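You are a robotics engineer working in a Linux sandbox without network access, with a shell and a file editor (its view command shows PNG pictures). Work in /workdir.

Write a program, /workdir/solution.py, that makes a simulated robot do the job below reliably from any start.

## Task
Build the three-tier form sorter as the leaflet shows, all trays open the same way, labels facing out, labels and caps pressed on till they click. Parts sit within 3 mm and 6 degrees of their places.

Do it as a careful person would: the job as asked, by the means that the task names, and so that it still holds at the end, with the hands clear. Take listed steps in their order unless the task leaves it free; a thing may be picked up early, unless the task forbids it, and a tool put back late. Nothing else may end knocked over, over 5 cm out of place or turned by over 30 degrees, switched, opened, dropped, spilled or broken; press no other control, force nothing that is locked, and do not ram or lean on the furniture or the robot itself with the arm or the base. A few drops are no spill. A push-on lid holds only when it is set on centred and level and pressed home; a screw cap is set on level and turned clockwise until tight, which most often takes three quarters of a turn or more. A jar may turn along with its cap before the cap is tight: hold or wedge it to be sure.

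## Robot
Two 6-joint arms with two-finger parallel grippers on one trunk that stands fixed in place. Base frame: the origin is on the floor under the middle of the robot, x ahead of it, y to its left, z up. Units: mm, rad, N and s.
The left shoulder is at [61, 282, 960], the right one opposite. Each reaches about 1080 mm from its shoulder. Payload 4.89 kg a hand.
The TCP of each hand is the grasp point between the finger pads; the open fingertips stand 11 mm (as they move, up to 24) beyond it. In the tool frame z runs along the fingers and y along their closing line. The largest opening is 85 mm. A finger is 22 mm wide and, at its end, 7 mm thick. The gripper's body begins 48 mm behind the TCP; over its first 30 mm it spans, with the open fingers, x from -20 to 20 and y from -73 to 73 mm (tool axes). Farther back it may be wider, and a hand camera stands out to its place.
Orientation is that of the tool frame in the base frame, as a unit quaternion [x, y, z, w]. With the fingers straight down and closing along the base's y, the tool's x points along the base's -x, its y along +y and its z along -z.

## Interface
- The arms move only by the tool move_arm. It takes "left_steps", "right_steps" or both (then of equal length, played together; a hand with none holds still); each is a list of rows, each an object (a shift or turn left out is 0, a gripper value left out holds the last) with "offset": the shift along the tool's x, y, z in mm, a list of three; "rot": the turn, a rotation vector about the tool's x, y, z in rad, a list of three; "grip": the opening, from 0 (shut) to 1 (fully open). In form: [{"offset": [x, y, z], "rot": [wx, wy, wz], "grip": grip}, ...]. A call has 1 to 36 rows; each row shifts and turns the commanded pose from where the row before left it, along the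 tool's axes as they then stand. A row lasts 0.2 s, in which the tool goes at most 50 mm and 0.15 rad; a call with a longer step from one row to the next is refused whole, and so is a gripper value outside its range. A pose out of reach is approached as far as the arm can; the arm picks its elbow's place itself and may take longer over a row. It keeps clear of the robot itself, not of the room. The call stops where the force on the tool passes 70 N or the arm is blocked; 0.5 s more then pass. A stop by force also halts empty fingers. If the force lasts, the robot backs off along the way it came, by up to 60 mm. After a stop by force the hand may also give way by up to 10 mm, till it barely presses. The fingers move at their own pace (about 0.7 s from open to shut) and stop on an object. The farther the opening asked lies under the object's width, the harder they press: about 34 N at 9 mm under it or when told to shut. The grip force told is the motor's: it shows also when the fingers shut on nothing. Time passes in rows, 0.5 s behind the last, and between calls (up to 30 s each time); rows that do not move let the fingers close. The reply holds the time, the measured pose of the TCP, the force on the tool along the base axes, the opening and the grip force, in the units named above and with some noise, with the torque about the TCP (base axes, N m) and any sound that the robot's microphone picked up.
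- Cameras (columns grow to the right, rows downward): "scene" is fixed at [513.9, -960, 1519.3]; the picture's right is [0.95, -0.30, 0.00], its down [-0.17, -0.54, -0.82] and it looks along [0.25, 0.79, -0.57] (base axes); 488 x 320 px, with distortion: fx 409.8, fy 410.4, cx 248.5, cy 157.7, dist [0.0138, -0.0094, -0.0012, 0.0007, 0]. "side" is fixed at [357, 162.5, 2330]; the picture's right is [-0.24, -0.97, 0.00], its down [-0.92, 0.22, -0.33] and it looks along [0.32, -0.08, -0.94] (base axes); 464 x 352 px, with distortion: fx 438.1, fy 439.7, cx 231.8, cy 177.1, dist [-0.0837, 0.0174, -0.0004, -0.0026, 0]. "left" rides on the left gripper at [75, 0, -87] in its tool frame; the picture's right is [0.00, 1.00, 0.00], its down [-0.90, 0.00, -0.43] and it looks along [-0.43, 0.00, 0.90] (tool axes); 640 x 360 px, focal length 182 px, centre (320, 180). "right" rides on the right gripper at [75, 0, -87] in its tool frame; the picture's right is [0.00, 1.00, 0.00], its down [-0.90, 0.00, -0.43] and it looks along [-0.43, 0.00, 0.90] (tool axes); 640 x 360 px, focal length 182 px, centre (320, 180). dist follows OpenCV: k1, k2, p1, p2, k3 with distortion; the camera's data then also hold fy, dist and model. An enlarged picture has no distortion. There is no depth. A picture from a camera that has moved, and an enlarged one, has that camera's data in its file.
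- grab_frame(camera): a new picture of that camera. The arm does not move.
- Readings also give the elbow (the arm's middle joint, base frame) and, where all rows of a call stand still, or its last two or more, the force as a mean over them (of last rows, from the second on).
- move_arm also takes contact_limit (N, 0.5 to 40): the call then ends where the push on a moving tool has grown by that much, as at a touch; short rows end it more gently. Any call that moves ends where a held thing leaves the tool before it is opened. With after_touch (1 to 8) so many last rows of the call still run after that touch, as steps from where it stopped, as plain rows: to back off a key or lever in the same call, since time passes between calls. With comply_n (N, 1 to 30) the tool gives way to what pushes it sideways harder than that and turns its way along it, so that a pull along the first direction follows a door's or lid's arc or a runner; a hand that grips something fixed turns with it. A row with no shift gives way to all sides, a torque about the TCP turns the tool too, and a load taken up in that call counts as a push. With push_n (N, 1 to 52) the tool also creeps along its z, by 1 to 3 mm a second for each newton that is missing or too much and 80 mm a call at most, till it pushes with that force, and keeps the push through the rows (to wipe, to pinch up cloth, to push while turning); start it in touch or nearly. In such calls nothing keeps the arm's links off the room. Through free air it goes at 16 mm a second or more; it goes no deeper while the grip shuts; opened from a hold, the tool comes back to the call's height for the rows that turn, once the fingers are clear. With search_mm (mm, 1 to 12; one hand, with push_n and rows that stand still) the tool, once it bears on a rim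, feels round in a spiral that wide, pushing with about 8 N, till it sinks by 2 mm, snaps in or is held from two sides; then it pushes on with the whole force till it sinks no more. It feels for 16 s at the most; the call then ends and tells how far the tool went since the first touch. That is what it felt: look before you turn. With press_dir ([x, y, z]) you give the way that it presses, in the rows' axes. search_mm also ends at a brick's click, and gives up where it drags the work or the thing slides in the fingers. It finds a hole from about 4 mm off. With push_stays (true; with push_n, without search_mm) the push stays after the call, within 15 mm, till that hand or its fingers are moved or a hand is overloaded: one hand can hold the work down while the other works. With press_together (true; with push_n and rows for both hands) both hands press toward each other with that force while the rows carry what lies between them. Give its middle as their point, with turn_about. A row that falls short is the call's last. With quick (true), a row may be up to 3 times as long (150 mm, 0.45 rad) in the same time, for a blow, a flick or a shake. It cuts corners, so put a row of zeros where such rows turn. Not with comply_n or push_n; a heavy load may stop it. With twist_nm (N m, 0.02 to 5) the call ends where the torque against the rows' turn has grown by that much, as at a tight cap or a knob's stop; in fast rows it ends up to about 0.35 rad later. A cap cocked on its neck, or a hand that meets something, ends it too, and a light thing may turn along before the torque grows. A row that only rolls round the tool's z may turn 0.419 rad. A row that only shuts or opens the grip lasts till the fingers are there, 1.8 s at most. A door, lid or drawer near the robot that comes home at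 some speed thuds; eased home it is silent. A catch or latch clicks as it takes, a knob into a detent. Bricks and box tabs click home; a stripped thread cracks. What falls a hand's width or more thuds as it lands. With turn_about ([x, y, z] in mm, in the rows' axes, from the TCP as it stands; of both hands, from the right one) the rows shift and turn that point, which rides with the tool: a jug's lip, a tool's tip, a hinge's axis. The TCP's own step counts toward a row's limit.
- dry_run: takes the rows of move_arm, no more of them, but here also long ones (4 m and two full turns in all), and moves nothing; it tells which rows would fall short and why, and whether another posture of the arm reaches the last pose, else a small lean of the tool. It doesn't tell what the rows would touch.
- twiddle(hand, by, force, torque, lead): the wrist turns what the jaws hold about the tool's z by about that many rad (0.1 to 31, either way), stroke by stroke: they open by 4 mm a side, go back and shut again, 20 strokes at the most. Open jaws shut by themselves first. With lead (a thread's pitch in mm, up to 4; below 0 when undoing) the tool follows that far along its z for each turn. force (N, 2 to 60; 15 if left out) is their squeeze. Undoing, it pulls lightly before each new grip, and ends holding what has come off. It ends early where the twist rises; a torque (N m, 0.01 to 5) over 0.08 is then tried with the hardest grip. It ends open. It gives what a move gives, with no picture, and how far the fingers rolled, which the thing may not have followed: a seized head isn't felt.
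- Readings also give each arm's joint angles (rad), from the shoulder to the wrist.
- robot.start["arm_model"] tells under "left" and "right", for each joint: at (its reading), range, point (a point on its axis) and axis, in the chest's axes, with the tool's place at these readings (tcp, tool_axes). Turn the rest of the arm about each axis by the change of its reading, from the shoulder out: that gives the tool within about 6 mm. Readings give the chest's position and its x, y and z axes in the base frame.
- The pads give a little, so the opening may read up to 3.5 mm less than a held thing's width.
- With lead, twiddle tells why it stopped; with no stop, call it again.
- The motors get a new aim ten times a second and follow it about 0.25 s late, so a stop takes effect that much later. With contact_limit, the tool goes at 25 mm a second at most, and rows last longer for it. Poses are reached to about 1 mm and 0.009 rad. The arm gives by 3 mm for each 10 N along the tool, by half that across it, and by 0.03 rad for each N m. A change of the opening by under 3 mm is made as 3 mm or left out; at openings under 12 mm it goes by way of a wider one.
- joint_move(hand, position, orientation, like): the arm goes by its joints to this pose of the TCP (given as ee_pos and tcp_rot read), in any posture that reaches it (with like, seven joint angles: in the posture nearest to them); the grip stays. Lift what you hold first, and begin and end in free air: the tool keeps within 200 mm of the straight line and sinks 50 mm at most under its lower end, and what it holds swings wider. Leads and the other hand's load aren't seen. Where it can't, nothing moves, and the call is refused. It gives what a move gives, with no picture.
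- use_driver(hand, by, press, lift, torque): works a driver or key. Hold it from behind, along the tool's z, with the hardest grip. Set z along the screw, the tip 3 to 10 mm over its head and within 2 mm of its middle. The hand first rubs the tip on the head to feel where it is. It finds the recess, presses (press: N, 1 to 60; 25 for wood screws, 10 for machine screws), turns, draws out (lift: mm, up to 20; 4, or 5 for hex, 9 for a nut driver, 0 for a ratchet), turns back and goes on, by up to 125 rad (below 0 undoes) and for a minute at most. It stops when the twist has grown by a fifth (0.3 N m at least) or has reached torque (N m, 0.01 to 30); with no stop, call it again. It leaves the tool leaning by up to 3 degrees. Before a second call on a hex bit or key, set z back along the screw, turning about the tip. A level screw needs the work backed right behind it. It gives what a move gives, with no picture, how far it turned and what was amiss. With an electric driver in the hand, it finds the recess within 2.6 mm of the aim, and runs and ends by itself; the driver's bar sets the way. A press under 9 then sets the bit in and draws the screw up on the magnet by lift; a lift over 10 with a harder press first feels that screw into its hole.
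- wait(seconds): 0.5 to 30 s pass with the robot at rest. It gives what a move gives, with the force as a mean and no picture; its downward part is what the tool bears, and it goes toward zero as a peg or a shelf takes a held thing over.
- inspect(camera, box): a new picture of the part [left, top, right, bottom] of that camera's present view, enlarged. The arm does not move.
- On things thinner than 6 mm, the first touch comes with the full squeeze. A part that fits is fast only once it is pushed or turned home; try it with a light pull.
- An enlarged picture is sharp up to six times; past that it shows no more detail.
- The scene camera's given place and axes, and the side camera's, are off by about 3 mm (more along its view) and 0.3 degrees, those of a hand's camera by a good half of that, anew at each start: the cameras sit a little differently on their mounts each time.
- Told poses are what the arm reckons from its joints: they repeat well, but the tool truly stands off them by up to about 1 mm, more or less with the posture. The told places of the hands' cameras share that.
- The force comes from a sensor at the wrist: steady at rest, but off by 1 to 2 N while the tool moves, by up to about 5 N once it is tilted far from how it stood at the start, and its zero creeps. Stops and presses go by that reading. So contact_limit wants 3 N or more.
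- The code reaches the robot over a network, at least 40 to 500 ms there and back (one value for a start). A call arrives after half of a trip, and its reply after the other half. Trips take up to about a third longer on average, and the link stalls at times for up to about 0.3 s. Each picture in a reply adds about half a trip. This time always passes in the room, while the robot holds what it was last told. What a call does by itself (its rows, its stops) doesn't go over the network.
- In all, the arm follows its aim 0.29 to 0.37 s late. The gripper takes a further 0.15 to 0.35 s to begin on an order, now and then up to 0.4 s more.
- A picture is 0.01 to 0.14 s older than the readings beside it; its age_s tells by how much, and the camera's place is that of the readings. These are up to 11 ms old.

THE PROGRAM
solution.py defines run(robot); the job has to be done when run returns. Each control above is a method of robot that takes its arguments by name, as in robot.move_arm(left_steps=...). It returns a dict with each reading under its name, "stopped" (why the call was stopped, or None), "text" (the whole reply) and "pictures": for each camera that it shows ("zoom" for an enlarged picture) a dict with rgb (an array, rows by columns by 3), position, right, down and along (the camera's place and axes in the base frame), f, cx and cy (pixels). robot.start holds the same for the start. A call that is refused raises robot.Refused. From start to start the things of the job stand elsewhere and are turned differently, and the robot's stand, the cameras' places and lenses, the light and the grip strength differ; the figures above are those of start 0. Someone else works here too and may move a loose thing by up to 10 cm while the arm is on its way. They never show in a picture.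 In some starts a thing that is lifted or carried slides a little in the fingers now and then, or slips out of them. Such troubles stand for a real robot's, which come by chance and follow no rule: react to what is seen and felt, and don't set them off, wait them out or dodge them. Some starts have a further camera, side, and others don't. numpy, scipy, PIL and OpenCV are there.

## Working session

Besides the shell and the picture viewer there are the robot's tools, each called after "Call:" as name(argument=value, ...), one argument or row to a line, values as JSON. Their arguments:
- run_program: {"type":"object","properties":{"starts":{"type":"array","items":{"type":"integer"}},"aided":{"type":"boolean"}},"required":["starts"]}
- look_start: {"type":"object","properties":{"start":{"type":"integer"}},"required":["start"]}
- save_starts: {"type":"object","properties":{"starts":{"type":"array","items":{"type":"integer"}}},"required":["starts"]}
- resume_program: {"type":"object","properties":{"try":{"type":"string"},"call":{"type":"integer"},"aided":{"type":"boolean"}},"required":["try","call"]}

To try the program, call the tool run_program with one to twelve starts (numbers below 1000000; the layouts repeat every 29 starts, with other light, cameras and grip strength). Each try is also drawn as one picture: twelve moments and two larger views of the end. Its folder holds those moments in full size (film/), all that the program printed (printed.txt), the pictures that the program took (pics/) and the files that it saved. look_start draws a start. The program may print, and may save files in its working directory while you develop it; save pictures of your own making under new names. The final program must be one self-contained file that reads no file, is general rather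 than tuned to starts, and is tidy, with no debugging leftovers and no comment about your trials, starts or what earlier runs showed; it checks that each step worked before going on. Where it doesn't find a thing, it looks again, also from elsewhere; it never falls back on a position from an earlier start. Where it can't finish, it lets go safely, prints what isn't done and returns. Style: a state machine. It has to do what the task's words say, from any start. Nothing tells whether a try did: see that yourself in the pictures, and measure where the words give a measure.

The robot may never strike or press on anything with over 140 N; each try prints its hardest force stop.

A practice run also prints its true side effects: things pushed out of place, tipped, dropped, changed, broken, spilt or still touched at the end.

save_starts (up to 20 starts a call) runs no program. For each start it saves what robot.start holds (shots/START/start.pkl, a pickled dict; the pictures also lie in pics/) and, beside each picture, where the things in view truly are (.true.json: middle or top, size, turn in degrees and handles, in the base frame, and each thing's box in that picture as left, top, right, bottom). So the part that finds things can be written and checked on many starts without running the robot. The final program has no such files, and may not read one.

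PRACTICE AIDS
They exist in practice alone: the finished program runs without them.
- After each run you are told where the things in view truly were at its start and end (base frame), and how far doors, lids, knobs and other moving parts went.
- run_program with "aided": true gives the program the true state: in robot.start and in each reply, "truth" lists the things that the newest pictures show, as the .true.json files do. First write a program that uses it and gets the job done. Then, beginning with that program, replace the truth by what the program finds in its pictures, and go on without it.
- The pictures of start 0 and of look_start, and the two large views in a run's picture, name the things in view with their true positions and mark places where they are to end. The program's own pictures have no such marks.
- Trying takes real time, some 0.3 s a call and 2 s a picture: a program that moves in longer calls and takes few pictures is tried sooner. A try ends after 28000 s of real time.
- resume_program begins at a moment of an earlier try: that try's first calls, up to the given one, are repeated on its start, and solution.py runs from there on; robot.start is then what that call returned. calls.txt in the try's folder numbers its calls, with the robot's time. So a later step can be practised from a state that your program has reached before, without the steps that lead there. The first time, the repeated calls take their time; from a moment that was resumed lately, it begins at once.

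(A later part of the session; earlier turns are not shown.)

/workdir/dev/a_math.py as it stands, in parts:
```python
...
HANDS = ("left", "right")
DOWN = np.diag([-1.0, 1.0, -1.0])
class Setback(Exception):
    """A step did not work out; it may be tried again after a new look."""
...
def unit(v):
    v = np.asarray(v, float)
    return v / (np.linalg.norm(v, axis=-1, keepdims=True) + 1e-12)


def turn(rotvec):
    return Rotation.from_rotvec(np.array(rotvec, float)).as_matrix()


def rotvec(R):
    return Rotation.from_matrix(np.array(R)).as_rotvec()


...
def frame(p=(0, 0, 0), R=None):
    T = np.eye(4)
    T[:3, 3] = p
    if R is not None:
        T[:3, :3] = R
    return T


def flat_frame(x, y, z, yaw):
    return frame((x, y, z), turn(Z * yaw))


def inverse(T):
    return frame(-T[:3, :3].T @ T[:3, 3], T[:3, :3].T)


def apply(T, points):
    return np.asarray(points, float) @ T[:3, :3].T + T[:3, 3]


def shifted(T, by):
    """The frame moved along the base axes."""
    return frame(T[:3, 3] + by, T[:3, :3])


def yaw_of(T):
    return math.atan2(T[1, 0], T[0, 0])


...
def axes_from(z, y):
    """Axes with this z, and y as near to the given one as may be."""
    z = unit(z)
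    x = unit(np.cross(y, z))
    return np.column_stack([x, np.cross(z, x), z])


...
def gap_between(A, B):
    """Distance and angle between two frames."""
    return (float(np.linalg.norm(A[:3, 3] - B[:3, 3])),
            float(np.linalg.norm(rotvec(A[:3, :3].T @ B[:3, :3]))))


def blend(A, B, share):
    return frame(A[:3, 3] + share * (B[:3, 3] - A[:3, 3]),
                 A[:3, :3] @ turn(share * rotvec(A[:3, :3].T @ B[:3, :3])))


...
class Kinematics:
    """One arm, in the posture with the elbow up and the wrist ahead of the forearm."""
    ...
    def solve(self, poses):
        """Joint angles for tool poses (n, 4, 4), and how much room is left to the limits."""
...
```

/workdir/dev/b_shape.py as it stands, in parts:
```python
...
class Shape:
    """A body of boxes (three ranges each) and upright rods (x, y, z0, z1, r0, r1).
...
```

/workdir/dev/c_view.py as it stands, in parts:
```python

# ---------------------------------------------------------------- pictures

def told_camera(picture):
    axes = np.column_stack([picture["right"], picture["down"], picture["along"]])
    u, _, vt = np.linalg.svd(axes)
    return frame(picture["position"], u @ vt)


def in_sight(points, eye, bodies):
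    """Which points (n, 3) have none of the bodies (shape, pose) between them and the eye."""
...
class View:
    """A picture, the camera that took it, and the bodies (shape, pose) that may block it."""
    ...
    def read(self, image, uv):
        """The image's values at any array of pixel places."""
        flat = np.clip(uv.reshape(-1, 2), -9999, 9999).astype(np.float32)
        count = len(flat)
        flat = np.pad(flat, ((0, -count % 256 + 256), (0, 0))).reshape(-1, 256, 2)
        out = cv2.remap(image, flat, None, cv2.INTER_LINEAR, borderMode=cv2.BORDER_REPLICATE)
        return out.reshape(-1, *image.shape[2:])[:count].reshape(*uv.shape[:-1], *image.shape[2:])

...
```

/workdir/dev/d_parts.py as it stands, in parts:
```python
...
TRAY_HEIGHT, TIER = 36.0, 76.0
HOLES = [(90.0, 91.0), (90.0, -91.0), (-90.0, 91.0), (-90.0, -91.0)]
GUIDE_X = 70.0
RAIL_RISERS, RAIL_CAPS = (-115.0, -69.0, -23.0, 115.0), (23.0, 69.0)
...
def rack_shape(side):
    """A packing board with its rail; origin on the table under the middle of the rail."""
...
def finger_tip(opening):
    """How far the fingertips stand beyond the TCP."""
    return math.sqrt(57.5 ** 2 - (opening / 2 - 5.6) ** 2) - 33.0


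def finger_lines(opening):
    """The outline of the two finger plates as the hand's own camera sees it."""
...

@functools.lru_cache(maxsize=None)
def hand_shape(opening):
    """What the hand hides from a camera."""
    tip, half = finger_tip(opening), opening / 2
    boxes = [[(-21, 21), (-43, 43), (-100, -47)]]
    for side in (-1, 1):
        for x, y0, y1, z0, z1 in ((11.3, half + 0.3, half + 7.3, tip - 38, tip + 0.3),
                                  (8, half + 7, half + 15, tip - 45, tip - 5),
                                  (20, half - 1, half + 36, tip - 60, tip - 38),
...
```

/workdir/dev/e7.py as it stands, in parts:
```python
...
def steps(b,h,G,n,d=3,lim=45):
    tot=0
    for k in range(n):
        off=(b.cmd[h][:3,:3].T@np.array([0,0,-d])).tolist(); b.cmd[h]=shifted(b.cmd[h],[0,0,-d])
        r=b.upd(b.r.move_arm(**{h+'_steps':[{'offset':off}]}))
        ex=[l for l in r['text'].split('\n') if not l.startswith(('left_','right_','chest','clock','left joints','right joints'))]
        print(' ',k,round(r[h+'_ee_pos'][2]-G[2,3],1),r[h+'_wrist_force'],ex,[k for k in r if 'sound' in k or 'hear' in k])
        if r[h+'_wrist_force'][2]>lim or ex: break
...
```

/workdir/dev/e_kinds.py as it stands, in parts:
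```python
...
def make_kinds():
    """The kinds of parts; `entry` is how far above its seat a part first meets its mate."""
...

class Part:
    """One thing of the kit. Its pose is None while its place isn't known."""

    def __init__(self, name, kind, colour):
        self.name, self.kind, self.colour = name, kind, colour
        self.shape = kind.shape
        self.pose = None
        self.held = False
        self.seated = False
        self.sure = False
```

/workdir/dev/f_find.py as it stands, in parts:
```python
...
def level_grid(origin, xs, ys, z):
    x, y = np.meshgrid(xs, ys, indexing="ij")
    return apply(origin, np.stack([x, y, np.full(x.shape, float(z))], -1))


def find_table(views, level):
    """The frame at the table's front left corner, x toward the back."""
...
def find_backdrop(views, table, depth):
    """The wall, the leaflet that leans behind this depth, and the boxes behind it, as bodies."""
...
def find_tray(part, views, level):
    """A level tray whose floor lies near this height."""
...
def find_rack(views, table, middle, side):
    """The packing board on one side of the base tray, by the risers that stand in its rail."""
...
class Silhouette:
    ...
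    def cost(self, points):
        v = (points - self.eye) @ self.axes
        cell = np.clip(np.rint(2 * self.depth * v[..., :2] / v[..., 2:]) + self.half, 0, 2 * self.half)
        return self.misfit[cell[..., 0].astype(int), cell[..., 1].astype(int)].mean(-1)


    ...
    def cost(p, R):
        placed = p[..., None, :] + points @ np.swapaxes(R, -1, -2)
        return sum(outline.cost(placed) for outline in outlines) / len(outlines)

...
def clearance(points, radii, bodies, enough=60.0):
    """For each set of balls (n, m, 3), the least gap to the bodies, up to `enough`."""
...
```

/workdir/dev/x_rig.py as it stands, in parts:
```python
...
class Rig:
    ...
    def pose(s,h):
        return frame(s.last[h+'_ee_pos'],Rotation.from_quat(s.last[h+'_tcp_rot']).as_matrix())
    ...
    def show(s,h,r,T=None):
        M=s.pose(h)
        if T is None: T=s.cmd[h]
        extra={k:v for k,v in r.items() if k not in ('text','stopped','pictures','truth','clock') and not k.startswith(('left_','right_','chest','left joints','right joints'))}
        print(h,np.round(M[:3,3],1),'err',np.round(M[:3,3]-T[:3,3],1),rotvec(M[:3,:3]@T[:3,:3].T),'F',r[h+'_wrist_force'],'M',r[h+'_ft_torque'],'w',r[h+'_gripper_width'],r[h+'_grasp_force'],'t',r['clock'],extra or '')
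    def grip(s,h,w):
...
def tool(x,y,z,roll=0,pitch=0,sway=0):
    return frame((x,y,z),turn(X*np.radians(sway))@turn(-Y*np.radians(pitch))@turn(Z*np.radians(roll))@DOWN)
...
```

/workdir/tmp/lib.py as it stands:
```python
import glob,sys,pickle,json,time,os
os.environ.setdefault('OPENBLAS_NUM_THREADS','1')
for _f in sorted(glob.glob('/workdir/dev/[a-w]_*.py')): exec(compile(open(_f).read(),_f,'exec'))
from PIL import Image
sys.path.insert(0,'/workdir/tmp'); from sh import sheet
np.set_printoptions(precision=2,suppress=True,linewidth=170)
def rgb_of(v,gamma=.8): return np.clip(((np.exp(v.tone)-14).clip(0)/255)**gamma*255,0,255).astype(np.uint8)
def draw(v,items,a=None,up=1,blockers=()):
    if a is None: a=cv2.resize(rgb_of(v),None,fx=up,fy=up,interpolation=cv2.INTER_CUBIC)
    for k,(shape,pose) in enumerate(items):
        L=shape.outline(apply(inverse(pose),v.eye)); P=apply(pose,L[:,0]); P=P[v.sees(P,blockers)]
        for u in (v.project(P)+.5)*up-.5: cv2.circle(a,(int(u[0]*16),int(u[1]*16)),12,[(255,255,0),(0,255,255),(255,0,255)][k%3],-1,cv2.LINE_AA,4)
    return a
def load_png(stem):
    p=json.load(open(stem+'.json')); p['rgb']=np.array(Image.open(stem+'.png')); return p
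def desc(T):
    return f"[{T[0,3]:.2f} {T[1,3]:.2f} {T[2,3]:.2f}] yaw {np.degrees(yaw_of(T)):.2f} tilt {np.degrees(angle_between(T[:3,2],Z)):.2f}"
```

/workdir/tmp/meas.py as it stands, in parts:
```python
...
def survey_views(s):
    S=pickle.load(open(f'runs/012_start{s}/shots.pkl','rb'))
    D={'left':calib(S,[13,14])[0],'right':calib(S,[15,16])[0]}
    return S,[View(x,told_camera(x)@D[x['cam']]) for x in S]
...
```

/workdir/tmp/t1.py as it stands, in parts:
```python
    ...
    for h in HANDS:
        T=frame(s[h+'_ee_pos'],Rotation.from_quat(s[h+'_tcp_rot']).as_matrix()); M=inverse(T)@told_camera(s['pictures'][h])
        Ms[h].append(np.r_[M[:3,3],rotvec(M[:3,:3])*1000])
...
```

View /workdir/tmp/a.png

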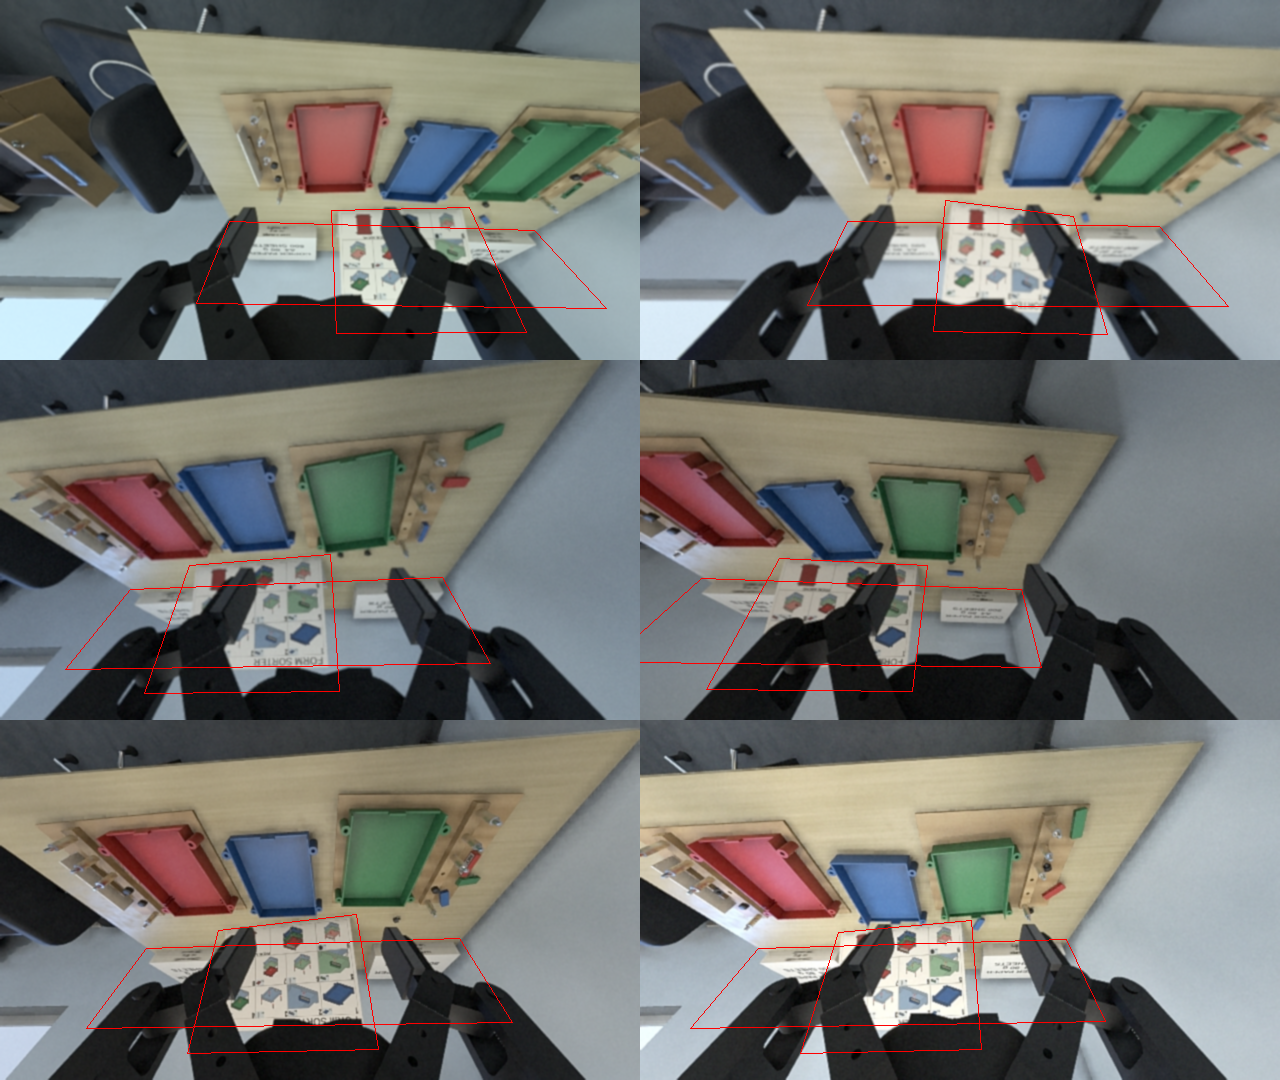

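```bash
cd /workdir && python3 - <<'E'
s=open('dev/e_kinds.py').read()
a=s.index('class Part:')
s=s[:a]+'''class Part:
    """One thing of the kit. Its pose is None till it is sighted, and rough till it is sure."""

    def __init__(self, name, kind, colour):
        self.name, self.kind, self.colour = name, kind, colour
        self.shape = kind.shape
        self.pose = None
        self.sure = False
        self.held = False
        self.seat = None
'''
open('dev/e_kinds.py','w').write(s)
s=open('dev/d_parts.py').read()
s+='''

@functools.lru_cache(maxsize=None)
def grip_balls(width, spare):
    """The hand as it stands open round a thing, with its fingertips as they shut on it."""
    shut = hand_balls(width)
    return np.vstack([hand_balls(min(width + spare, 85)), shut[shut[:, 3] < 1]])
'''
open('dev/d_parts.py','w').write(s)
E
cat > dev/g_arm.py <<'E'


# ---------------------------------------------------------------- the arms

ROW_SHIFT, ROW_TURN = 45.0, 0.14
CLEAR_ROWS = 200


def paced(leg, tail):
    """Poses along a leg, one for each row, so that the tool starts and stops gently."""
    gaps = [gap_between(a, b) for a, b in zip(leg, leg[1:])]
    lengths = np.cumsum([0] + [max(d / ROW_SHIFT, a / ROW_TURN, 1e-9) for d, a in gaps])
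    for count in itertools.count(1):
        k = np.arange(count)
        steps = np.minimum(0.97, 0.35 * np.minimum(k + 1, count - k))
        if steps.sum() >= lengths[-1]:
            break
    marks = np.cumsum(steps) * lengths[-1] / steps.sum()
    if tail and lengths[-1] - np.append(0, marks)[-2] > 0.13:
        marks = np.insert(marks, -1, marks[-1] - 0.06)
    places = np.interp(marks, lengths, np.arange(len(leg)))
    return [blend(leg[i], leg[i + 1], place - i)
            for place, i in zip(places, np.minimum(places.astype(int), len(leg) - 2))]


class Arm:
    """One arm with its gripper and camera, and what it holds."""

    def __init__(self, robot, hand):
        self.robot, self.hand = robot, hand
        self.kinematics = Kinematics(robot.start, hand)
        self._read(robot.start)
        self.mount = inverse(self.pose) @ told_camera(robot.start["pictures"][hand])
        self.trim = np.eye(4)
        self.load = None
        self.hold = None

    def _read(self, reply):
        self.pose = frame(reply[self.hand + "_ee_pos"],
                          Rotation.from_quat(reply[self.hand + "_tcp_rot"]).as_matrix())
        self.opening = reply[self.hand + "_gripper_width"]
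        self.force = np.array(reply[self.hand + "_wrist_force"], float)
        self.heard = str(reply.get("heard", ""))

    def _run(self, rows, **options):
        """Plays the rows; tells why they stopped, if they did."""
        for first in range(0, len(rows), 36):
            reply = self.robot.move_arm(**{self.hand + "_steps": rows[first:first + 36]}, **options)
            self._read(reply)
            if reply["stopped"]:
                return reply["stopped"]
        return None

    def _rows(self, legs, tail):
        poses = [self.pose] + [pose for leg in legs for pose in paced(leg, tail and leg is legs[-1])]
        steps = [inverse(a) @ b for a, b in zip(poses, poses[1:])]
        return [{"offset": step[:3, 3].tolist(), "rot": rotvec(step[:3, :3]).tolist()} for step in steps]

    def travel(self, legs, opening=None):
        """Follows a route through free air, setting the fingers on its last leg."""
        rows = self._rows(legs, True)
        if opening is not None:
            rows[-min(len(rows), 6)]["grip"] = opening / 85
        stopped = self._run(rows)
        distance, angle = gap_between(self.pose, legs[-1][-1])
        if stopped or distance > 6 or angle > 0.06:
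            raise Setback(f"the {self.hand} arm fell short: {stopped}")

    def go(self, pose):
        self.travel([[self.pose, pose]])

    def feel(self, pose, limit):
        """Goes slowly to the pose; tells whether something was touched on the way."""
        return bool(self._run(self._rows([[self.pose, pose]], False), contact_limit=limit))

    def grip(self, opening):
        self._run([{"grip": min(opening / 85, 1.0)}])

    def push(self, force, rows, **options):
        """Pushes straight down with this force for so many rows."""
        return self._run([{}] * rows, push_n=force, press_dir=(-self.pose[2, :3]).tolist(), **options)

    def camera(self, poses):
        return poses @ self.mount @ self.trim

    def glimpse(self, poses, points):
        """Where points lie in the camera's whole picture, for tool poses (n, 4, 4)."""
        picture, camera = self.robot.start["pictures"][self.hand], self.camera(poses)
        v = (np.reshape(points, (-1, 3)) - camera[..., None, :3, 3]) @ camera[..., :3, :3]
        return (picture["cx"], picture["cy"]) + picture["f"] * v[..., :2] / np.maximum(v[..., 2:], 1.0)

    def picture(self, point=None, radius=0.0):
        """The whole picture, or the enlarged part of it that shows a ball round the point."""
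        if point is None:
            picture = self.robot.grab_frame(camera=self.hand)["pictures"][self.hand]
        else:
            size = np.array(self.robot.start["pictures"][self.hand]["rgb"].shape[1::-1], float)
            axes = self.camera(self.pose)[:3, :3].T
            uv = self.glimpse(self.pose, point + radius * np.vstack([axes, -axes]))
            half = size * np.clip((np.ptp(uv, axis=0) / size).max(), 1 / 6, 1) / 2
            middle = np.clip((uv.min(0) + uv.max(0)) / 2, half, size - half)
            box = np.append(middle - half, middle + half).tolist()
            picture = self.robot.inspect(camera=self.hand, box=box)["pictures"]["zoom"]
        self.pose = told_camera(picture) @ inverse(self.mount)
        return picture

    def calibrate(self):
        """Finds how the camera truly sits, by where it sees the open fingers."""
        views = [View(self.picture(apply(self.pose, (0, y, 5)), 14), self.mount) for y in (-45, 45)]
        found = fit(finger_lines(self.opening), np.eye(4), views, [4.5] * 3 + [0.004] * 3,
                    about=self.mount[:3, 3])
        if found.share < 0.7:
            raise Setback(f"the {self.hand} camera does not show its fingers")
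        self.trim = inverse(self.mount) @ inverse(found.pose) @ self.mount

    def hand_balls(self):
        """Balls in the tool frame that fill the hand and its load."""
        balls = hand_balls(round(min(self.opening, 85)))
        if self.load is None:
            return balls
        points = self.load.shape.points
        points = apply(inverse(self.hold), points[::1 + len(points) // 70])
        return np.vstack([balls, np.column_stack([points, np.zeros(len(points))])])

    def link_balls(self, q):
        """Middles (n, m, 3) and radii of balls that fill the arm for joint angles (n, 6)."""
        _, at = self.kinematics.links(q)
        lateral, n, e, z = self.kinematics.lateral, at["n"], at["e"], at["z"]
        outward = n * self.kinematics.side
        rods = [(self.kinematics.base + lateral[1] * n, at["elbow"] + lateral[1] * n, 65, 6),
                (at["elbow"] + 10 * outward, at["elbow"] + lateral[1] * n, 70, 3),
                (at["elbow"] + lateral[3] * n, at["end"] + lateral[3] * n, 55, 9),
                (at["end"] + 8 * outward, at["bend"], 55, 4),
                (at["bend"] - 20 * e, at["centre"], 55, 3),
                (at["centre"] - 20 * z, at["centre"] + 150 * z, 53, 4)]
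        middles = [a + share * (b - a) for a, b, _, count in rods for share in np.linspace(0, 1, count)]
        return np.stack(middles, 1), np.repeat([rod[2] for rod in rods], [rod[3] for rod in rods])
E
cat > dev/h_bench.py <<'E'


# ------------------------------------------------- what is known of the bench

TABLE_HEIGHT = 740.0
COLOURS = ("blue", "green", "red")
Step = collections.namedtuple("Step", "name choices tier seat")


@functools.lru_cache(maxsize=None)
def lump(radius):
    """Stands in for a small thing that has only been sighted."""
    return Shape(rods=[(0, 0, -10, 12, radius, radius)], pitch=100)


class Bench:
    """The table, what stands fast on it, the parts of the kit, and the steps of the leaflet."""

    def __init__(self):
        kinds = make_kinds()
        self.trays = [Part(f"{colour} tray", kinds["top tray" if colour == "red" else "tray"], colour)
                      for colour in COLOURS]
        self.labels = [Part(f"{colour} label", kinds["label"], colour) for colour in COLOURS]
        self.risers = [Part("riser", kinds["riser"], "pale") for _ in range(8)]
        self.caps = [Part("cap", kinds["cap"], "black") for _ in range(4)]
        self.divider = Part("divider", kinds["divider"], "pale")
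        self.parts = [*self.trays, *self.labels, *self.risers, *self.caps, self.divider]
        self.table = None
        self.ground, self.backdrop = [], []
        self.steps = list(self._leaflet())

    def _leaflet(self):
        """The steps in their order. A seat is given in the frame of its tier's tray."""
        corners = [f"{'rear' if x > 0 else 'front'} {'left' if y > 0 else 'right'}" for x, y in HOLES]
        for tier, (tray, label) in enumerate(zip(self.trays, self.labels)):
            if tier > 0:
                yield Step(tray.name, [tray], tier - 1, frame(Z * TIER))
            if tier == 2:
                yield Step("divider", [self.divider], tier, frame((GUIDE_X, 0, 23)))
            yield Step(label.name, [label], tier, frame((-115.5, 0, 26)))
            name, choices, height = ("cap", self.caps, 7) if tier == 2 else ("riser", self.risers, 20)
            for corner, (x, y) in zip(corners, HOLES):
                yield Step(f"{corner} {name} on the {tray.name}", choices, tier,
                           frame((x, y, TRAY_HEIGHT + height)))

    def things(self, *without):
        return [part for part in self.parts
                if part.pose is not None and not part.held and part not in without]

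    def solids(self, *without):
        """The bodies whose shapes and places are known well."""
        return self.ground + [(part.shape, part.pose) for part in self.things(*without) if part.sure]

    def obstacles(self, *without):
        """All that a hand has to keep clear of."""
        lumps = [(lump(round(part.shape.size)), part.pose) for part in self.things(*without) if not part.sure]
        return self.solids(*without) + self.backdrop + lumps

    def goal(self, step):
        return self.trays[step.tier].pose @ step.seat

    def move_tower(self, tray, pose):
        """Takes a new pose for a tray, and for all that is built together with it."""
        change = pose @ inverse(tray.pose)
        for part in self.things():
            if part is tray or (part.seat is not None and tray.seat is not None):
                part.pose = change @ part.pose

    def levels(self, points, *without):
        """The height of the topmost known surface at each of the points' places."""
        heights = np.arange(TABLE_HEIGHT + 230.5, TABLE_HEIGHT - 2, -1.0)
        column = points[:, None] * (1, 1, 0) + heights[:, None] * Z
        solid = clearance(column.reshape(-1, 1, 3), 0.0, self.solids(*without), 1.0) < 0
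        solid = solid.reshape(len(points), -1)
        return np.where(solid.any(1), heights[solid.argmax(1)] + 0.5, 0.0)

    def clearings(self, part):
        """Level places with room round them, where a small part can be laid down."""
        spots = level_grid(self.table, np.arange(48, 340, 24), np.arange(-1100, -99, 25), 0).reshape(-1, 3)
        ring = np.array([turn(Z * angle)[:, 0] for angle in np.arange(8) * np.pi / 4])
        spots[:, 2] = self.levels(spots, part)
        above = spots[:, None] + np.vstack([Z, Z + 22 * ring]) * (1, 1, 26)
        room = clearance(above, 0.0, self.obstacles(part))
        spots = spots[(room > 24) & (spots[:, 2] < TABLE_HEIGHT + 20)]
        round_about = self.levels((spots[:, None] + 38 * ring).reshape(-1, 3), part).reshape(-1, 8)
        spots = spots[(round_about == spots[:, 2:]).all(1)]
        for tray in self.things():
            if tray in self.trays and (tray.colour == part.colour or tray.seat is not None):
                spots = spots[(np.abs(apply(inverse(tray.pose), spots)[:, :2]) > (117, 83)).any(1)]
        return spots
E
cat > dev/i_plan.py <<'E'


# ---------------------------------------------------------------- planning

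Move = collections.namedtuple("Move", "arm pick width place cost final")
SPARE = 7
REGRIP = 3.0
TOOL_AXES = np.array([turn(turn(Z * heading)[:, 0] * tilt) @ turn(Z * roll) @ DOWN
                      for tilt, count in ((0, 1), (0.3, 6), (0.6, 10), (0.9, 12))
                      for heading in np.arange(count) * 2 * np.pi / count
                      for roll in np.arange(12) * np.pi / 6])


def placed(poses, points):
    """Points (m, 3) as each of the poses (n, 4, 4) carries them."""
    return points @ np.swapaxes(poses[:, :3, :3], 1, 2) + poses[:, None, :3, 3]


def raised(poses, by):
    """Tool poses drawn back upward within the plane of their finger pads."""
    closing = poses[..., :3, 1]
    poses = poses.copy()
    poses[..., :3, 3] += by * unit(Z - closing * closing[..., 2:])
    return poses


class Planner:
    """Chooses holds, routes and places to look from."""

    def __init__(self, bench, arms):
        self.bench, self.arms = bench, arms

    def other(self, arm):
        return self.arms[1 - self.arms.index(arm)]

    def reach_costs(self, arm, tools, bodies):
        """How awkward each tool pose is for the arm; infinite where it can't stand or rise."""
        q, room = arm.kinematics.solve(tools)
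        room = np.minimum(room, arm.kinematics.solve(tools + frame(Z * 45, np.zeros((3, 3))) * (np.arange(4) < 3)[:, None])[1])
        costs = np.where(room > 0.04, 2 * np.exp(-np.maximum(room, 0) / 0.12), np.inf)
        able = np.isfinite(costs)
        if able.any():
            gap = clearance(*arm.link_balls(q[able]), bodies, 30.0)
            across = np.maximum(-arm.kinematics.side * tools[able, 1, 3], 0) / 250
            costs[able] += np.where(gap > 0, 0.5 - gap / 60 + across, np.inf)
        return costs

    def hand_costs(self, tools, widths, bodies):
        """How cramped, steep and hard to watch each hold is, whichever arm takes it."""
        gaps = np.full(len(tools), -1.0)
        for width in np.unique(widths):
            balls = grip_balls(int(width), SPARE)
            near = np.flatnonzero((widths == width) & (tools[:, 2, 2] < -0.2))
            lowest = (tools[near, 2, :3] @ balls[:, :3].T - balls[:, 3]).min(1) + tools[near, 2, 3]
            near = near[lowest > TABLE_HEIGHT + 1]
            if len(near):
                gaps[near] = clearance(placed(tools[near], balls[:, :3]), balls[:, 3], bodies, 10.0)
        tilt = np.arccos(np.clip(-tools[:, 2, 2], -1, 1))
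        sight = np.arccos(np.clip(-tools[:, 2, :3] @ unit((-75, 0, 100)), -1, 1))
        costs = 2.5 * np.exp(-np.maximum(gaps, 0) / 2.5) + 0.8 * tilt ** 2 + (sight - 0.55) ** 2
        return np.where(gaps > 1.2, costs, np.inf)

    def hold_costs(self, kind, pose, holds, widths, bodies):
        """The cost (arm, hold) of holding a part that lies so, and the tool's pose for each."""
        tools = ((pose @ kind.turns)[:, None] @ holds).reshape(-1, 4, 4)
        hand = self.hand_costs(tools, np.tile(np.rint(widths), len(kind.turns)), bodies)
        costs, able = np.full((len(self.arms), len(tools)), np.inf), np.isfinite(hand)
        if able.any():
            for row, arm in zip(costs, self.arms):
                row[able] = hand[able] + self.reach_costs(arm, tools[able], bodies)
        costs = costs.reshape(len(self.arms), len(kind.turns), len(holds))
        return costs.min(1), pose @ kind.turns[costs.argmin(1)] @ holds

    def stages(self, part):
        """Poses in which the part may be laid down to be taken anew."""
        spots, found = self.bench.clearings(part), []
        if not len(spots):
            return found
        for y in (300, 60, -250):
            spot = spots[np.hypot(spots[:, 0] - 620, 0.5 * (spots[:, 1] - y)).argmin()]
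            found += [flat_frame(*spot, yaw) @ rest for rest in part.kind.rests
                      for yaw in yaw_of(self.bench.table) + np.arange(12) * np.pi / 6]
        return found

    def plan(self, part, goal, staged):
        """The first move of the cheapest way to bring a part to its goal, or None."""
        kind, bodies = part.kind, self.bench.obstacles(part)

        def table(pose):
            return self.hold_costs(kind, pose, kind.holds, kind.widths, bodies)

        first, picks = table(part.pose)
        last = to_go = table(goal)[0]
        stages = self.stages(part) if staged and np.isfinite(first).any() else []
        if stages:
            costs = np.array([table(stage)[0] for stage in stages])
            for _ in range(3):
                onward = (costs + kind.costs + to_go).min((1, 2)) + REGRIP
                by_way = costs + onward[:, None, None]
                to_go = np.minimum(last, by_way.min(0))
        total = first + kind.costs + to_go
        a, h = np.unravel_index(total.argmin(), total.shape)
        if not np.isfinite(total[a, h]):
            return None
        final = last[a, h] <= to_go[a, h]
        place = goal if final else stages[by_way[:, a, h].argmin()]
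        return Move(self.arms[a], picks[a, h], kind.widths[h], place, total[a, h], final)

    def placing(self, arm, place, width):
        """The part's pose at a place, turned as suits the hold that the arm has on it."""
        part = arm.load
        costs, tools = self.hold_costs(part.kind, place, arm.hold[None], [width], self.bench.obstacles(part))
        k = self.arms.index(arm)
        return tools[k, 0] @ inverse(arm.hold) if np.isfinite(costs[k, 0]) else None

    def spare(self, tool, width, bodies, most):
        """How much wider than a part the fingers can stand at this pose."""
        spares = [spare for spare in (36, 24, 16, 11, SPARE) if spare <= most]
        gaps = [clearance(placed(tool[None], balls[:, :3]), balls[:, 3], bodies, 3.0)[0]
                for balls in (grip_balls(round(width), spare) for spare in spares)]
        return next(spare for spare, gap in zip(spares, gaps) if gap >= gaps[-1] - 0.1)

    def gaps(self, arm, tools, balls):
        """The least gap of the arm, its hand and its load to all else, for each tool pose."""
        q, room = arm.kinematics.solve(tools)
        bodies, other = self.bench.obstacles(), self.other(arm)
        hand = placed(tools, balls[:, :3])
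        links, radii = arm.link_balls(q)
        gaps = np.minimum(clearance(hand, balls[:, 3], bodies, 30.0), clearance(links, radii, bodies, 30.0) + 10)
        theirs, their_radii = other.link_balls(other.kinematics.solve(other.pose)[0])
        coarse = hand_balls(round(other.opening))[::4]
        theirs = np.vstack([theirs[0], apply(other.pose, coarse[:, :3])])
        their_radii = np.append(their_radii, coarse[:, 3] + 15)
        mine, radii = np.hstack([links, hand[:, ::3]]), np.append(radii, balls[::3, 3] + 10)
        apart = np.linalg.norm(mine[:, :, None] - theirs, axis=3) - radii[:, None] - their_radii
        return np.where(room > 0.0, np.minimum(gaps, apart.min((1, 2))), -100.0)

    def legs(self, arm, A, B):
        """The straight way from one pose to another, if the arm can follow it, else the joints' way."""
        distance, angle = gap_between(A, B)
        shares = np.linspace(0, 1, 2 + int(max(distance / 15, angle / 0.06)))
        straight = np.array([blend(A, B, share) for share in shares])
        q, room = arm.kinematics.solve(straight)
        if room.min() >= min(room[0], room[-1], 0.1) - 0.02 and np.abs(np.diff(q, axis=0)).max() < 0.2:
            return straight
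        shares = np.linspace(0, 1, 2 + int(np.abs(q[-1] - q[0]).sum() / 0.05))
        curved = arm.kinematics.links(q[0] + shares[:, None] * (q[-1] - q[0]))[0]
        curved[0], curved[-1] = A, B
        return curved

    def route(self, arm, goal, opening=None):
        """Legs from where the arm stands to the goal that keep clear of all that is known."""
        start, balls = arm.pose, arm.hand_balls()
        if opening is not None:
            balls = np.vstack([balls, hand_balls(round(opening))])
        ends = np.maximum(self.gaps(arm, np.array([start, goal]), balls), -5)
        best, margin = None, -3.0
        for ways in self._ways(arm, start, goal):
            if len(ways) > 2 and arm.kinematics.solve(ways[1:-1])[1].min() < 0.02:
                continue
            legs = [self.legs(arm, a, b) for a, b in zip(ways, ways[1:])]
            tools = np.concatenate(legs)
            away = [np.linalg.norm(tools[:, :3, 3] - end[:3, 3], axis=1) for end in (start, goal)]
            needed = np.minimum(18, np.minimum(ends[0] + 0.15 * away[0], ends[1] + 0.15 * away[1]) - 1)
            gaps = self.gaps(arm, tools[1:], balls)
            worst = (np.where(gaps > 10, np.maximum(gaps - needed[1:], -2), gaps - needed[1:])).min()
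            if worst >= 0:
                return legs
            if worst > margin:
                best, margin = legs, worst
        if best is None:
            raise Setback(f"the {arm.hand} arm finds no free way")
        return best

    def _ways(self, arm, start, goal):
        """Corners for routes, the likeliest first."""
        def over(pose, level, back):
            inward = unit((arm.kinematics.base - pose[:3, 3]) * (1, 1, 0))
            return shifted(pose, max(level - pose[2, 3], 0) * Z + back * inward)

        yield [start, goal]
        low = min(start[2, 3], goal[2, 3])
        for back in (0, 45, 110):
            for level in low + np.array([45, 90, 140, 200, 260, 330]):
                lifted = [over(pose, level, back * (level > pose[2, 3])) for pose in (start, goal)]
                yield [start] + [up for up, end in zip(lifted, (start, goal)) if up[2, 3] > end[2, 3]] + [goal]
        for level in (0, 80, 160):
            for y in (200, 330, 60):
                middle = frame((520, arm.kinematics.side * y, TABLE_HEIGHT + 330), blend(start, goal, 0.5)[:3, :3])
                yield [start, over(start, start[2, 3] + level + 1, 0.3 * level), middle,
                       over(goal, goal[2, 3] + level + 1, 0.3 * level), goal]

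    def vantage(self, arm, point, distance, merit, bodies):
        """A tool pose whose camera shows the point, from a direction that has merit; or None."""
        ways = np.array([turn(Z * heading) @ (math.sin(slant), 0, math.cos(slant))
                         for slant, count in ((0, 1), (0.3, 8), (0.6, 16), (0.85, 16))
                         for heading in np.arange(count) * 2 * np.pi / count])
        worth = np.array([merit(way) if in_sight(point[None], point + 400 * way, bodies)[0] else -np.inf
                          for way in ways])
        camera = arm.camera(np.eye(4))
        sight = -(ways @ TOOL_AXES) @ camera[:3, :3]
        across, down = (sight[..., k] / np.maximum(sight[..., 2], 1e-3) for k in (0, 1))
        axes, way = np.nonzero((np.abs(across) < 0.8) & (down > -0.65) & (down < -0.08) & np.isfinite(worth))
        tools = np.tile(np.eye(4), (len(way), 1, 1))
        tools[:, :3, :3] = TOOL_AXES[axes]
        tools[:, :3, 3] = point + distance * ways[way] - TOOL_AXES[axes] @ camera[:3, 3]
        q, room = arm.kinematics.solve(tools)
        effort = np.abs(q - arm.kinematics.solve(arm.pose)[0]).max(1, initial=0)
        order = np.argsort(0.25 * effort + 0.15 * np.abs(across[axes, way]) - worth[way])
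        order = order[room[order] > 0.1]
        for first in range(0, min(len(order), 600), 60):
            batch = tools[order[first:first + 60]]
            free = self.gaps(arm, batch, arm.hand_balls()) > 20
            if free.any():
                return batch[free.argmax()]
        return None

    def pressing(self, arm, point, bodies):
        """The pose in which shut fingertips bear on a point from above, and its cost."""
        R = np.array([turn(Z * heading) @ turn(X * tilt) @ DOWN for heading in np.arange(24) * np.pi / 12
                      for tilt in (0, -0.2, 0.2, -0.35, 0.35, -0.5, 0.5, -0.65, 0.65, -0.8, 0.8)])
        tips = np.column_stack([np.zeros(len(R)), -6 * np.sign(R[:, 2, 1].round(3)), np.full(len(R), finger_tip(0))])
        tools = np.tile(np.eye(4), (len(R), 1, 1))
        tools[:, :3, :3], tools[:, :3, 3] = R, point - np.einsum("nij,nj->ni", R, tips)
        costs = self.reach_costs(arm, tools, bodies) + 3 * (1 - R[:, 2, 2] ** 2)
        costs += 0.1 * np.abs(arm.kinematics.solve(tools)[0] - arm.kinematics.solve(arm.pose)[0]).max(1)
        able = np.flatnonzero(np.isfinite(costs))
        if len(able):
            lifted = tools[able]
            lifted[:, 2, 3] += 25
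            balls = hand_balls(0)
            free = clearance(placed(tools[able], balls[:, :3]), balls[:, 3], bodies, 10.0) > 2
            costs[able[~free | (self.gaps(arm, lifted, balls) < 12)]] = np.inf
        return tools[costs.argmin()], costs.min()
E
python3 - <<'E'
s=open('/workdir/dev/i_plan.py').read()
s=s.replace("""        room = np.minimum(room, arm.kinematics.solve(tools + frame(Z * 45, np.zeros((3, 3))) * (np.arange(4) < 3)[:, None])[1])
""","""        room = np.minimum(room, arm.kinematics.solve(frame(Z * 45) @ tools)[1])
""").replace("""            lifted = tools[able]
            lifted[:, 2, 3] += 25
""","""            lifted = frame(Z * 25) @ tools[able]
""")
open('/workdir/dev/i_plan.py','w').write(s)
E
cat > tmp/fake.py <<'E'
exec(open('/workdir/tmp/lib.py').read())
class FakeRobot:
    def __init__(s,n): s.start=pickle.load(open(f'/workdir/shots/{n}/start.pkl','rb'))
def truth(n):
    T={}
    for f in glob.glob(f'/workdir/shots/{n}/pics/*.true.json'):
        for t in json.load(open(f))['things']: T[(t['name'],tuple(t['centre']))]=t
    return list(T.values())
E
cat > tmp/t8.py <<'E'
exec(open('tmp/meas.py').read().split("if __name__")[0]); exec(open('tmp/fake.py').read())
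for s in map(int,sys.argv[1:]):
    S,V=survey_views(s)
    for x,v in zip(S,V): v.blockers=[(hand_shape(85),x['tool'])]
    b=Bench(); r=FakeRobot(s%29); arms=[Arm(r,h) for h in HANDS]; pl=Planner(b,arms)
    b.table=find_table(V[:2],740.); b.ground=[(Shape([[(0,750),(-1200,0),(-40,0)]],pitch=5000),b.table)]; b.backdrop=find_backdrop(V[:2],b.table,385)
    for t,z in zip(b.trays,(740,748,748)): t.pose=find_tray(t,V[:2],z); t.sure=True
    tiles=[v for x,v in zip(S,V) if x['tag'][:3] in('til','mid','sec')]
    R=iter(b.risers); C=iter(b.caps)
    for side in (1,-1):
        g=fit(rack_shape(side),find_rack(tiles,b.table,b.trays[0].pose[:3,3],side),tiles,(4,4,.5,0,0,.02),b.solids()).pose; b.ground.append((rack_shape(side),g))
        for x in RAIL_RISERS: p=next(R); p.pose=g@frame((x,0,44)); p.sure=True
        for x in RAIL_CAPS: p=next(C); p.pose=g@frame((x,0,31)); p.sure=True
    b.divider.pose=g@flat_frame(0,-50,28,np.pi/2); b.divider.sure=True
    T={t['name']:t for t in truth(s%29)}
    for l in b.labels:
        t=T[l.name+' clip']; l.pose=flat_frame(*t['centre'],np.radians(t['yaw']+90))@frame(R=turn(-Y*np.pi/2)); l.sure=True
    b.trays[0].seat=np.eye(4)
    print('start',s,desc(b.trays[0].pose))
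    for step in b.steps:
        t0=time.time(); goal=b.goal(step)
        for staged in (False,True):
            M=[(pl.plan(p,goal,staged),p) for p in step.choices if p.seat is None]; M=[m for m in M if m[0]]
            if M: break
        if not M: print(step.name,'NO PLAN',time.time()-t0); p=[p for p in step.choices if p.seat is None][0]
        else:
            m,p=min(M,key=lambda x:x[0].cost); end=m.place@inverse(p.pose)@m.pick
            print(f'{step.name:38s}{m.arm.hand:6s} cost {m.cost:.1f} w {m.width:.0f} final {m.final} pick z',m.pick[:3,2],'at',m.place[:3,3].round(),round(time.time()-t0,1))
        p.pose=goal; p.seat=step.seat
E
python3 tmp/t8.py 29 38
```

```text
start 29 [830.93 50.35 739.40] yaw -6.63 tilt 0.00
blue label NO PLAN 0.10001206398010254
rear left riser on the blue tray      left   cost 1.0 w 14 final True pick z [-0.26  0.01 -0.97] at [931. 130. 795.] 2.1
rear right riser on the blue tray     right  cost 1.0 w 14 final True pick z [-0.26 -0.01 -0.97] at [910. -50. 795.] 1.8
front left riser on the blue tray     left   cost 0.8 w 14 final True pick z [-0.  0. -1.] at [752. 151. 795.] 1.5
front right riser on the blue tray    right  cost 0.8 w 14 final True pick z [-0. -0. -1.] at [731. -30. 795.] 1.3
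green tray                            left   cost 0.7 w 3 final True pick z [-0. -0. -1.] at [831.  50. 815.] 0.0
green label NO PLAN 0.09013056755065918
rear left riser on the green tray     left   cost 1.0 w 14 final True pick z [-0.26  0.01 -0.97] at [931. 130. 871.] 0.8
rear right riser on the green tray    right  cost 1.0 w 14 final True pick z [-0.26 -0.01 -0.97] at [910. -50. 871.] 0.7
front left riser on the green tray    left   cost 0.8 w 14 final True pick z [-0.  0. -1.] at [752. 151. 871.] 0.5
front right riser on the green tray   right  cost 0.8 w 14 final True pick z [-0. -0. -1.] at [731. -30. 871.] 0.2
red tray                              right  cost 0.7 w 3 final True pick z [-0. -0. -1.] at [831.  50. 891.] 0.0
divider                               right  cost 2.1 w 4 final True pick z [-0.5  -0.02 -0.87] at [900.  42. 914.] 0.0
red label NO PLAN 3.094182252883911
rear left cap on the red tray         left   cost 3.2 w 18 final True pick z [ 0.14  0.22 -0.97] at [931. 130. 934.] 2.7
rear right cap on the red tray        right  cost 3.4 w 18 final True pick z [-0.26 -0.01 -0.97] at [910. -50. 934.] 1.8
front left cap on the red tray        left   cost 2.4 w 18 final True pick z [-0.  0. -1.] at [752. 151. 934.] 1.1
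front right cap on the red tray       right  cost 2.4 w 18 final True pick z [-0. -0. -1.] at [731. -30. 934.] 0.6
start 38 [829.55 -101.16 739.34] yaw 4.22 tilt 0.00
blue label NO PLAN 0.06533265113830566
rear left riser on the blue tray      right  cost 1.1 w 14 final True pick z [-0.24  0.09 -0.97] at [913.  -4. 795.] 1.9
rear right riser on the blue tray     right  cost 1.0 w 14 final True pick z [-0. -0. -1.] at [ 926. -185.  795.] 1.6
front left riser on the blue tray     right  cost 0.8 w 14 final True pick z [-0. -0. -1.] at [733. -17. 795.] 1.7
front right riser on the blue tray    right  cost 0.8 w 14 final True pick z [-0. -0. -1.] at [ 746. -199.  795.] 1.5
green tray                            left   cost 0.8 w 3 final True pick z [-0.  0. -1.] at [ 830. -101.  815.] 0.0
green label NO PLAN 3.107300281524658
rear left riser on the green tray     left   cost 1.3 w 14 final True pick z [-0.24  0.11 -0.97] at [913.  -4. 871.] 0.9
rear right riser on the green tray    right  cost 2.6 w 14 final True pick z [ 0.15  0.21 -0.97] at [ 926. -185.  871.] 0.7
front left riser on the green tray    left   cost 1.0 w 14 final True pick z [-0.  0. -1.] at [733. -17. 871.] 0.5
front right riser on the green tray   left   cost 1.8 w 14 final True pick z [ 0.15  0.21 -0.97] at [ 746. -199.  871.] 0.2
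red tray                              right  cost 0.7 w 3 final True pick z [ 0. -0. -1.] at [ 830. -101.  891.] 0.0
divider                               right  cost 1.3 w 4 final True pick z [-0.34  0.   -0.94] at [899. -96. 914.] 0.0
red label NO PLAN 2.0629544258117676
rear left cap on the red tray         left   cost 4.4 w 18 final True pick z [ 0.28  0.41 -0.87] at [913.  -4. 934.] 2.2
rear right cap on the red tray        right  cost 3.2 w 18 final True pick z [-0.24  0.09 -0.97] at [ 926. -185.  934.] 1.7
front left cap on the red tray        right  cost 2.4 w 18 final True pick z [-0. -0. -1.] at [733. -17. 934.] 1.1
front right cap on the red tray       left   cost 4.0 w 18 final True pick z [ 0.15  0.21 -0.97] at [ 746. -199.  934.] 0.8
```

```bash
cd /workdir && python3 - <<'E'
s=open('tmp/t8.py').read()
s=s[:s.index("    for step in b.steps:")]+'''
    for l,step in zip(b.labels,[x for x in b.steps if 'label' in x.name]):
        k=l.kind; B=b.obstacles(l); print(l.name,T[l.name+' clip']['centre'],T[l.name+' clip']['tilt'],l.pose[:3,:3].round(1).tolist())
        for P in (l.pose,b.trays[0].pose@step.seat):
            tools=P@k.holds; h=pl.hand_costs(tools,np.rint(k.widths),B); c,_=pl.hold_costs(k,P,k.holds,k.widths,B)
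            print('  hand ok',np.isfinite(h).sum(),'arm ok',np.isfinite(c).sum(1),c.min(1), 'room',[a.kinematics.solve(tools[np.isfinite(h)])[1].max(initial=-9) for a in arms])
        sp=b.clearings(l); print('  spots',len(sp),len(pl.stages(l)))
'''
open('tmp/t9.py','w').write(s)
E
python3 tmp/t9.py 29 38
```

```text
start 29 [830.93 50.35 739.40] yaw -6.63 tilt 0.00
blue label [1090.0, 369.0, 746.0] 90 [[0.0, 0.7, -0.7], [-0.0, 0.7, 0.7], [1.0, 0.0, 0.0]]
  hand ok 39 arm ok [0 0] [inf inf] room [np.float64(-0.12), np.float64(-0.12)]
  hand ok 239 arm ok [216 177] [0.06 0.31] room [np.float64(0.7), np.float64(0.7)]
  spots 56 108
green label [927.0, 521.0, 750.0] 119 [[0.0, 1.0, -0.1], [-0.0, 0.1, 1.0], [1.0, 0.0, 0.0]]
  hand ok 30 arm ok [0 0] [inf inf] room [np.float64(0.7), np.float64(-0.12)]
  hand ok 239 arm ok [216 177] [0.06 0.31] room [np.float64(0.7), np.float64(0.7)]
  spots 44 108
red label [856.0, 513.0, 754.0] 84 [[0.0, -0.4, -0.9], [0.0, 0.9, -0.4], [1.0, 0.0, 0.0]]
  hand ok 85 arm ok [23  0] [0.37  inf] room [np.float64(0.7), np.float64(-0.12)]
  hand ok 239 arm ok [216 177] [0.06 0.31] room [np.float64(0.7), np.float64(0.7)]
  spots 39 108
start 38 [829.55 -101.16 739.34] yaw 4.22 tilt 0.00
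blue label [1058.0, 214.0, 746.0] 90 [[0.0, 0.1, -1.0], [-0.0, 1.0, 0.1], [1.0, 0.0, 0.0]]
  hand ok 53 arm ok [0 0] [inf inf] room [np.float64(-0.022611061372647345), np.float64(-0.12)]
  hand ok 238 arm ok [180 210] [0.5  0.06] room [np.float64(0.7), np.float64(0.7)]
  spots 57 108
green label [766.0, 360.0, 754.0] 90 [[-0.0, -0.8, 0.6], [0.0, -0.6, -0.8], [1.0, 0.0, 0.0]]
  hand ok 68 arm ok [10  0] [0.77  inf] room [np.float64(0.7), np.float64(-0.12)]
  hand ok 238 arm ok [180 210] [0.5  0.06] room [np.float64(0.7), np.float64(0.7)]
  spots 39 108
red label [686.0, 383.0, 746.0] 90 [[-0.0, -0.8, 0.6], [0.0, -0.6, -0.8], [1.0, 0.0, 0.0]]
  hand ok 44 arm ok [10  1] [0.82 3.35] room [np.float64(0.7), np.float64(0.629600613628185)]
  hand ok 238 arm ok [180 210] [0.5  0.06] room [np.float64(0.7), np.float64(0.7)]
  spots 42 108
```

```bash
cd /workdir && cat > tmp/t10.py <<'E'
exec(open('tmp/fake.py').read())
k=Kinematics(FakeRobot(0).start,'left')
for n in range(29):
    T=truth(n); out=[]
    for t in T:
        if 'label' in t['name'] or 'cap' in t['name']:
            c=np.array(t['centre']); r=np.hypot(*(c[:2]-(60,420)))
            if r<930 or c[1]<0: continue
            need=[]
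            for off in (0,90):
                y=turn(Z*np.radians(t['yaw']+off))[:,0]; best=None
                for a in range(0,80,2):
                    for sg in (1,-1):
                        R=axes_from(turn(y*np.radians(a*sg))@-Z,y)
                        rm=k.solve([frame(c-R[:,2]*20+Z*h,R@turn(Z*f)) for f in (0,np.pi) for h in (0,45)])[1].reshape(2,2).min(1).max()
                        if rm>0.04 and best is None: best=a
                need.append(best)
            out.append(f"{t['name'][:9]} {c.astype(int).tolist()} y{t['yaw']:.0f} t{t['tilt']} r{r:.0f} len/wid {need}")
    if out: print(n,'; '.join(out))
E
python3 tmp/t10.py
```

```text
0 blue labe [1090, 369, 746] y-132 t90 r1031 len/wid [38, None]
1 blue labe [996, 507, 746] y-6 t90 r940 len/wid [36, 6]
2 blue labe [1084, 218, 746] y33 t90 r1044 len/wid [None, None]; corner ca [973, 201, 749] y92 t90 r939 len/wid [6, 20]
3 blue labe [1060, 425, 746] y-20 t90 r1000 len/wid [None, 20]
4 blue labe [1072, 452, 746] y-16 t90 r1013 len/wid [None, 24]
6 blue labe [1009, 271, 746] y42 t90 r961 len/wid [12, 16]
7 blue labe [1084, 366, 746] y25 t90 r1025 len/wid [None, 32]; corner ca [1013, 347, 749] y38 t90 r956 len/wid [14, 12]
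8 blue labe [1038, 262, 746] y97 t90 r991 len/wid [18, None]
9 blue labe [1058, 214, 746] y-98 t90 r1019 len/wid [24, None]
10 blue labe [1077, 300, 746] y-107 t90 r1024 len/wid [26, None]; corner ca [995, 410, 749] y-150 t90 r935 len/wid [8, 6]
13 blue labe [1008, 450, 746] y-56 t90 r948 len/wid [8, 14]
14 blue labe [1068, 283, 746] y-140 t90 r1017 len/wid [34, 46]
15 blue labe [1004, 297, 746] y162 t90 r952 len/wid [None, 8]
16 blue labe [1039, 225, 746] y38 t90 r998 len/wid [26, 32]; corner ca [981, 277, 749] y-47 t90 r932 len/wid [6, 4]
18 blue labe [1012, 334, 746] y9 t90 r956 len/wid [None, 10]; corner ca [988, 237, 749] y-176 t53 r946 len/wid [30, 8]
19 corner ca [1000, 460, 749] y34 t90 r941 len/wid [10, 6]
21 corner ca [1039, 253, 749] y-157 t90 r993 len/wid [36, 22]
22 blue labe [1043, 513, 746] y-69 t90 r987 len/wid [16, None]
24 blue labe [1105, 427, 746] y91 t90 r1045 len/wid [32, None]
25 blue labe [1039, 374, 746] y-142 t90 r980 len/wid [22, 20]
27 blue labe [1038, 295, 746] y26 t90 r986 len/wid [30, 20]
28 corner ca [1066, 398, 749] y15 t90 r1006 len/wid [None, 22]
```

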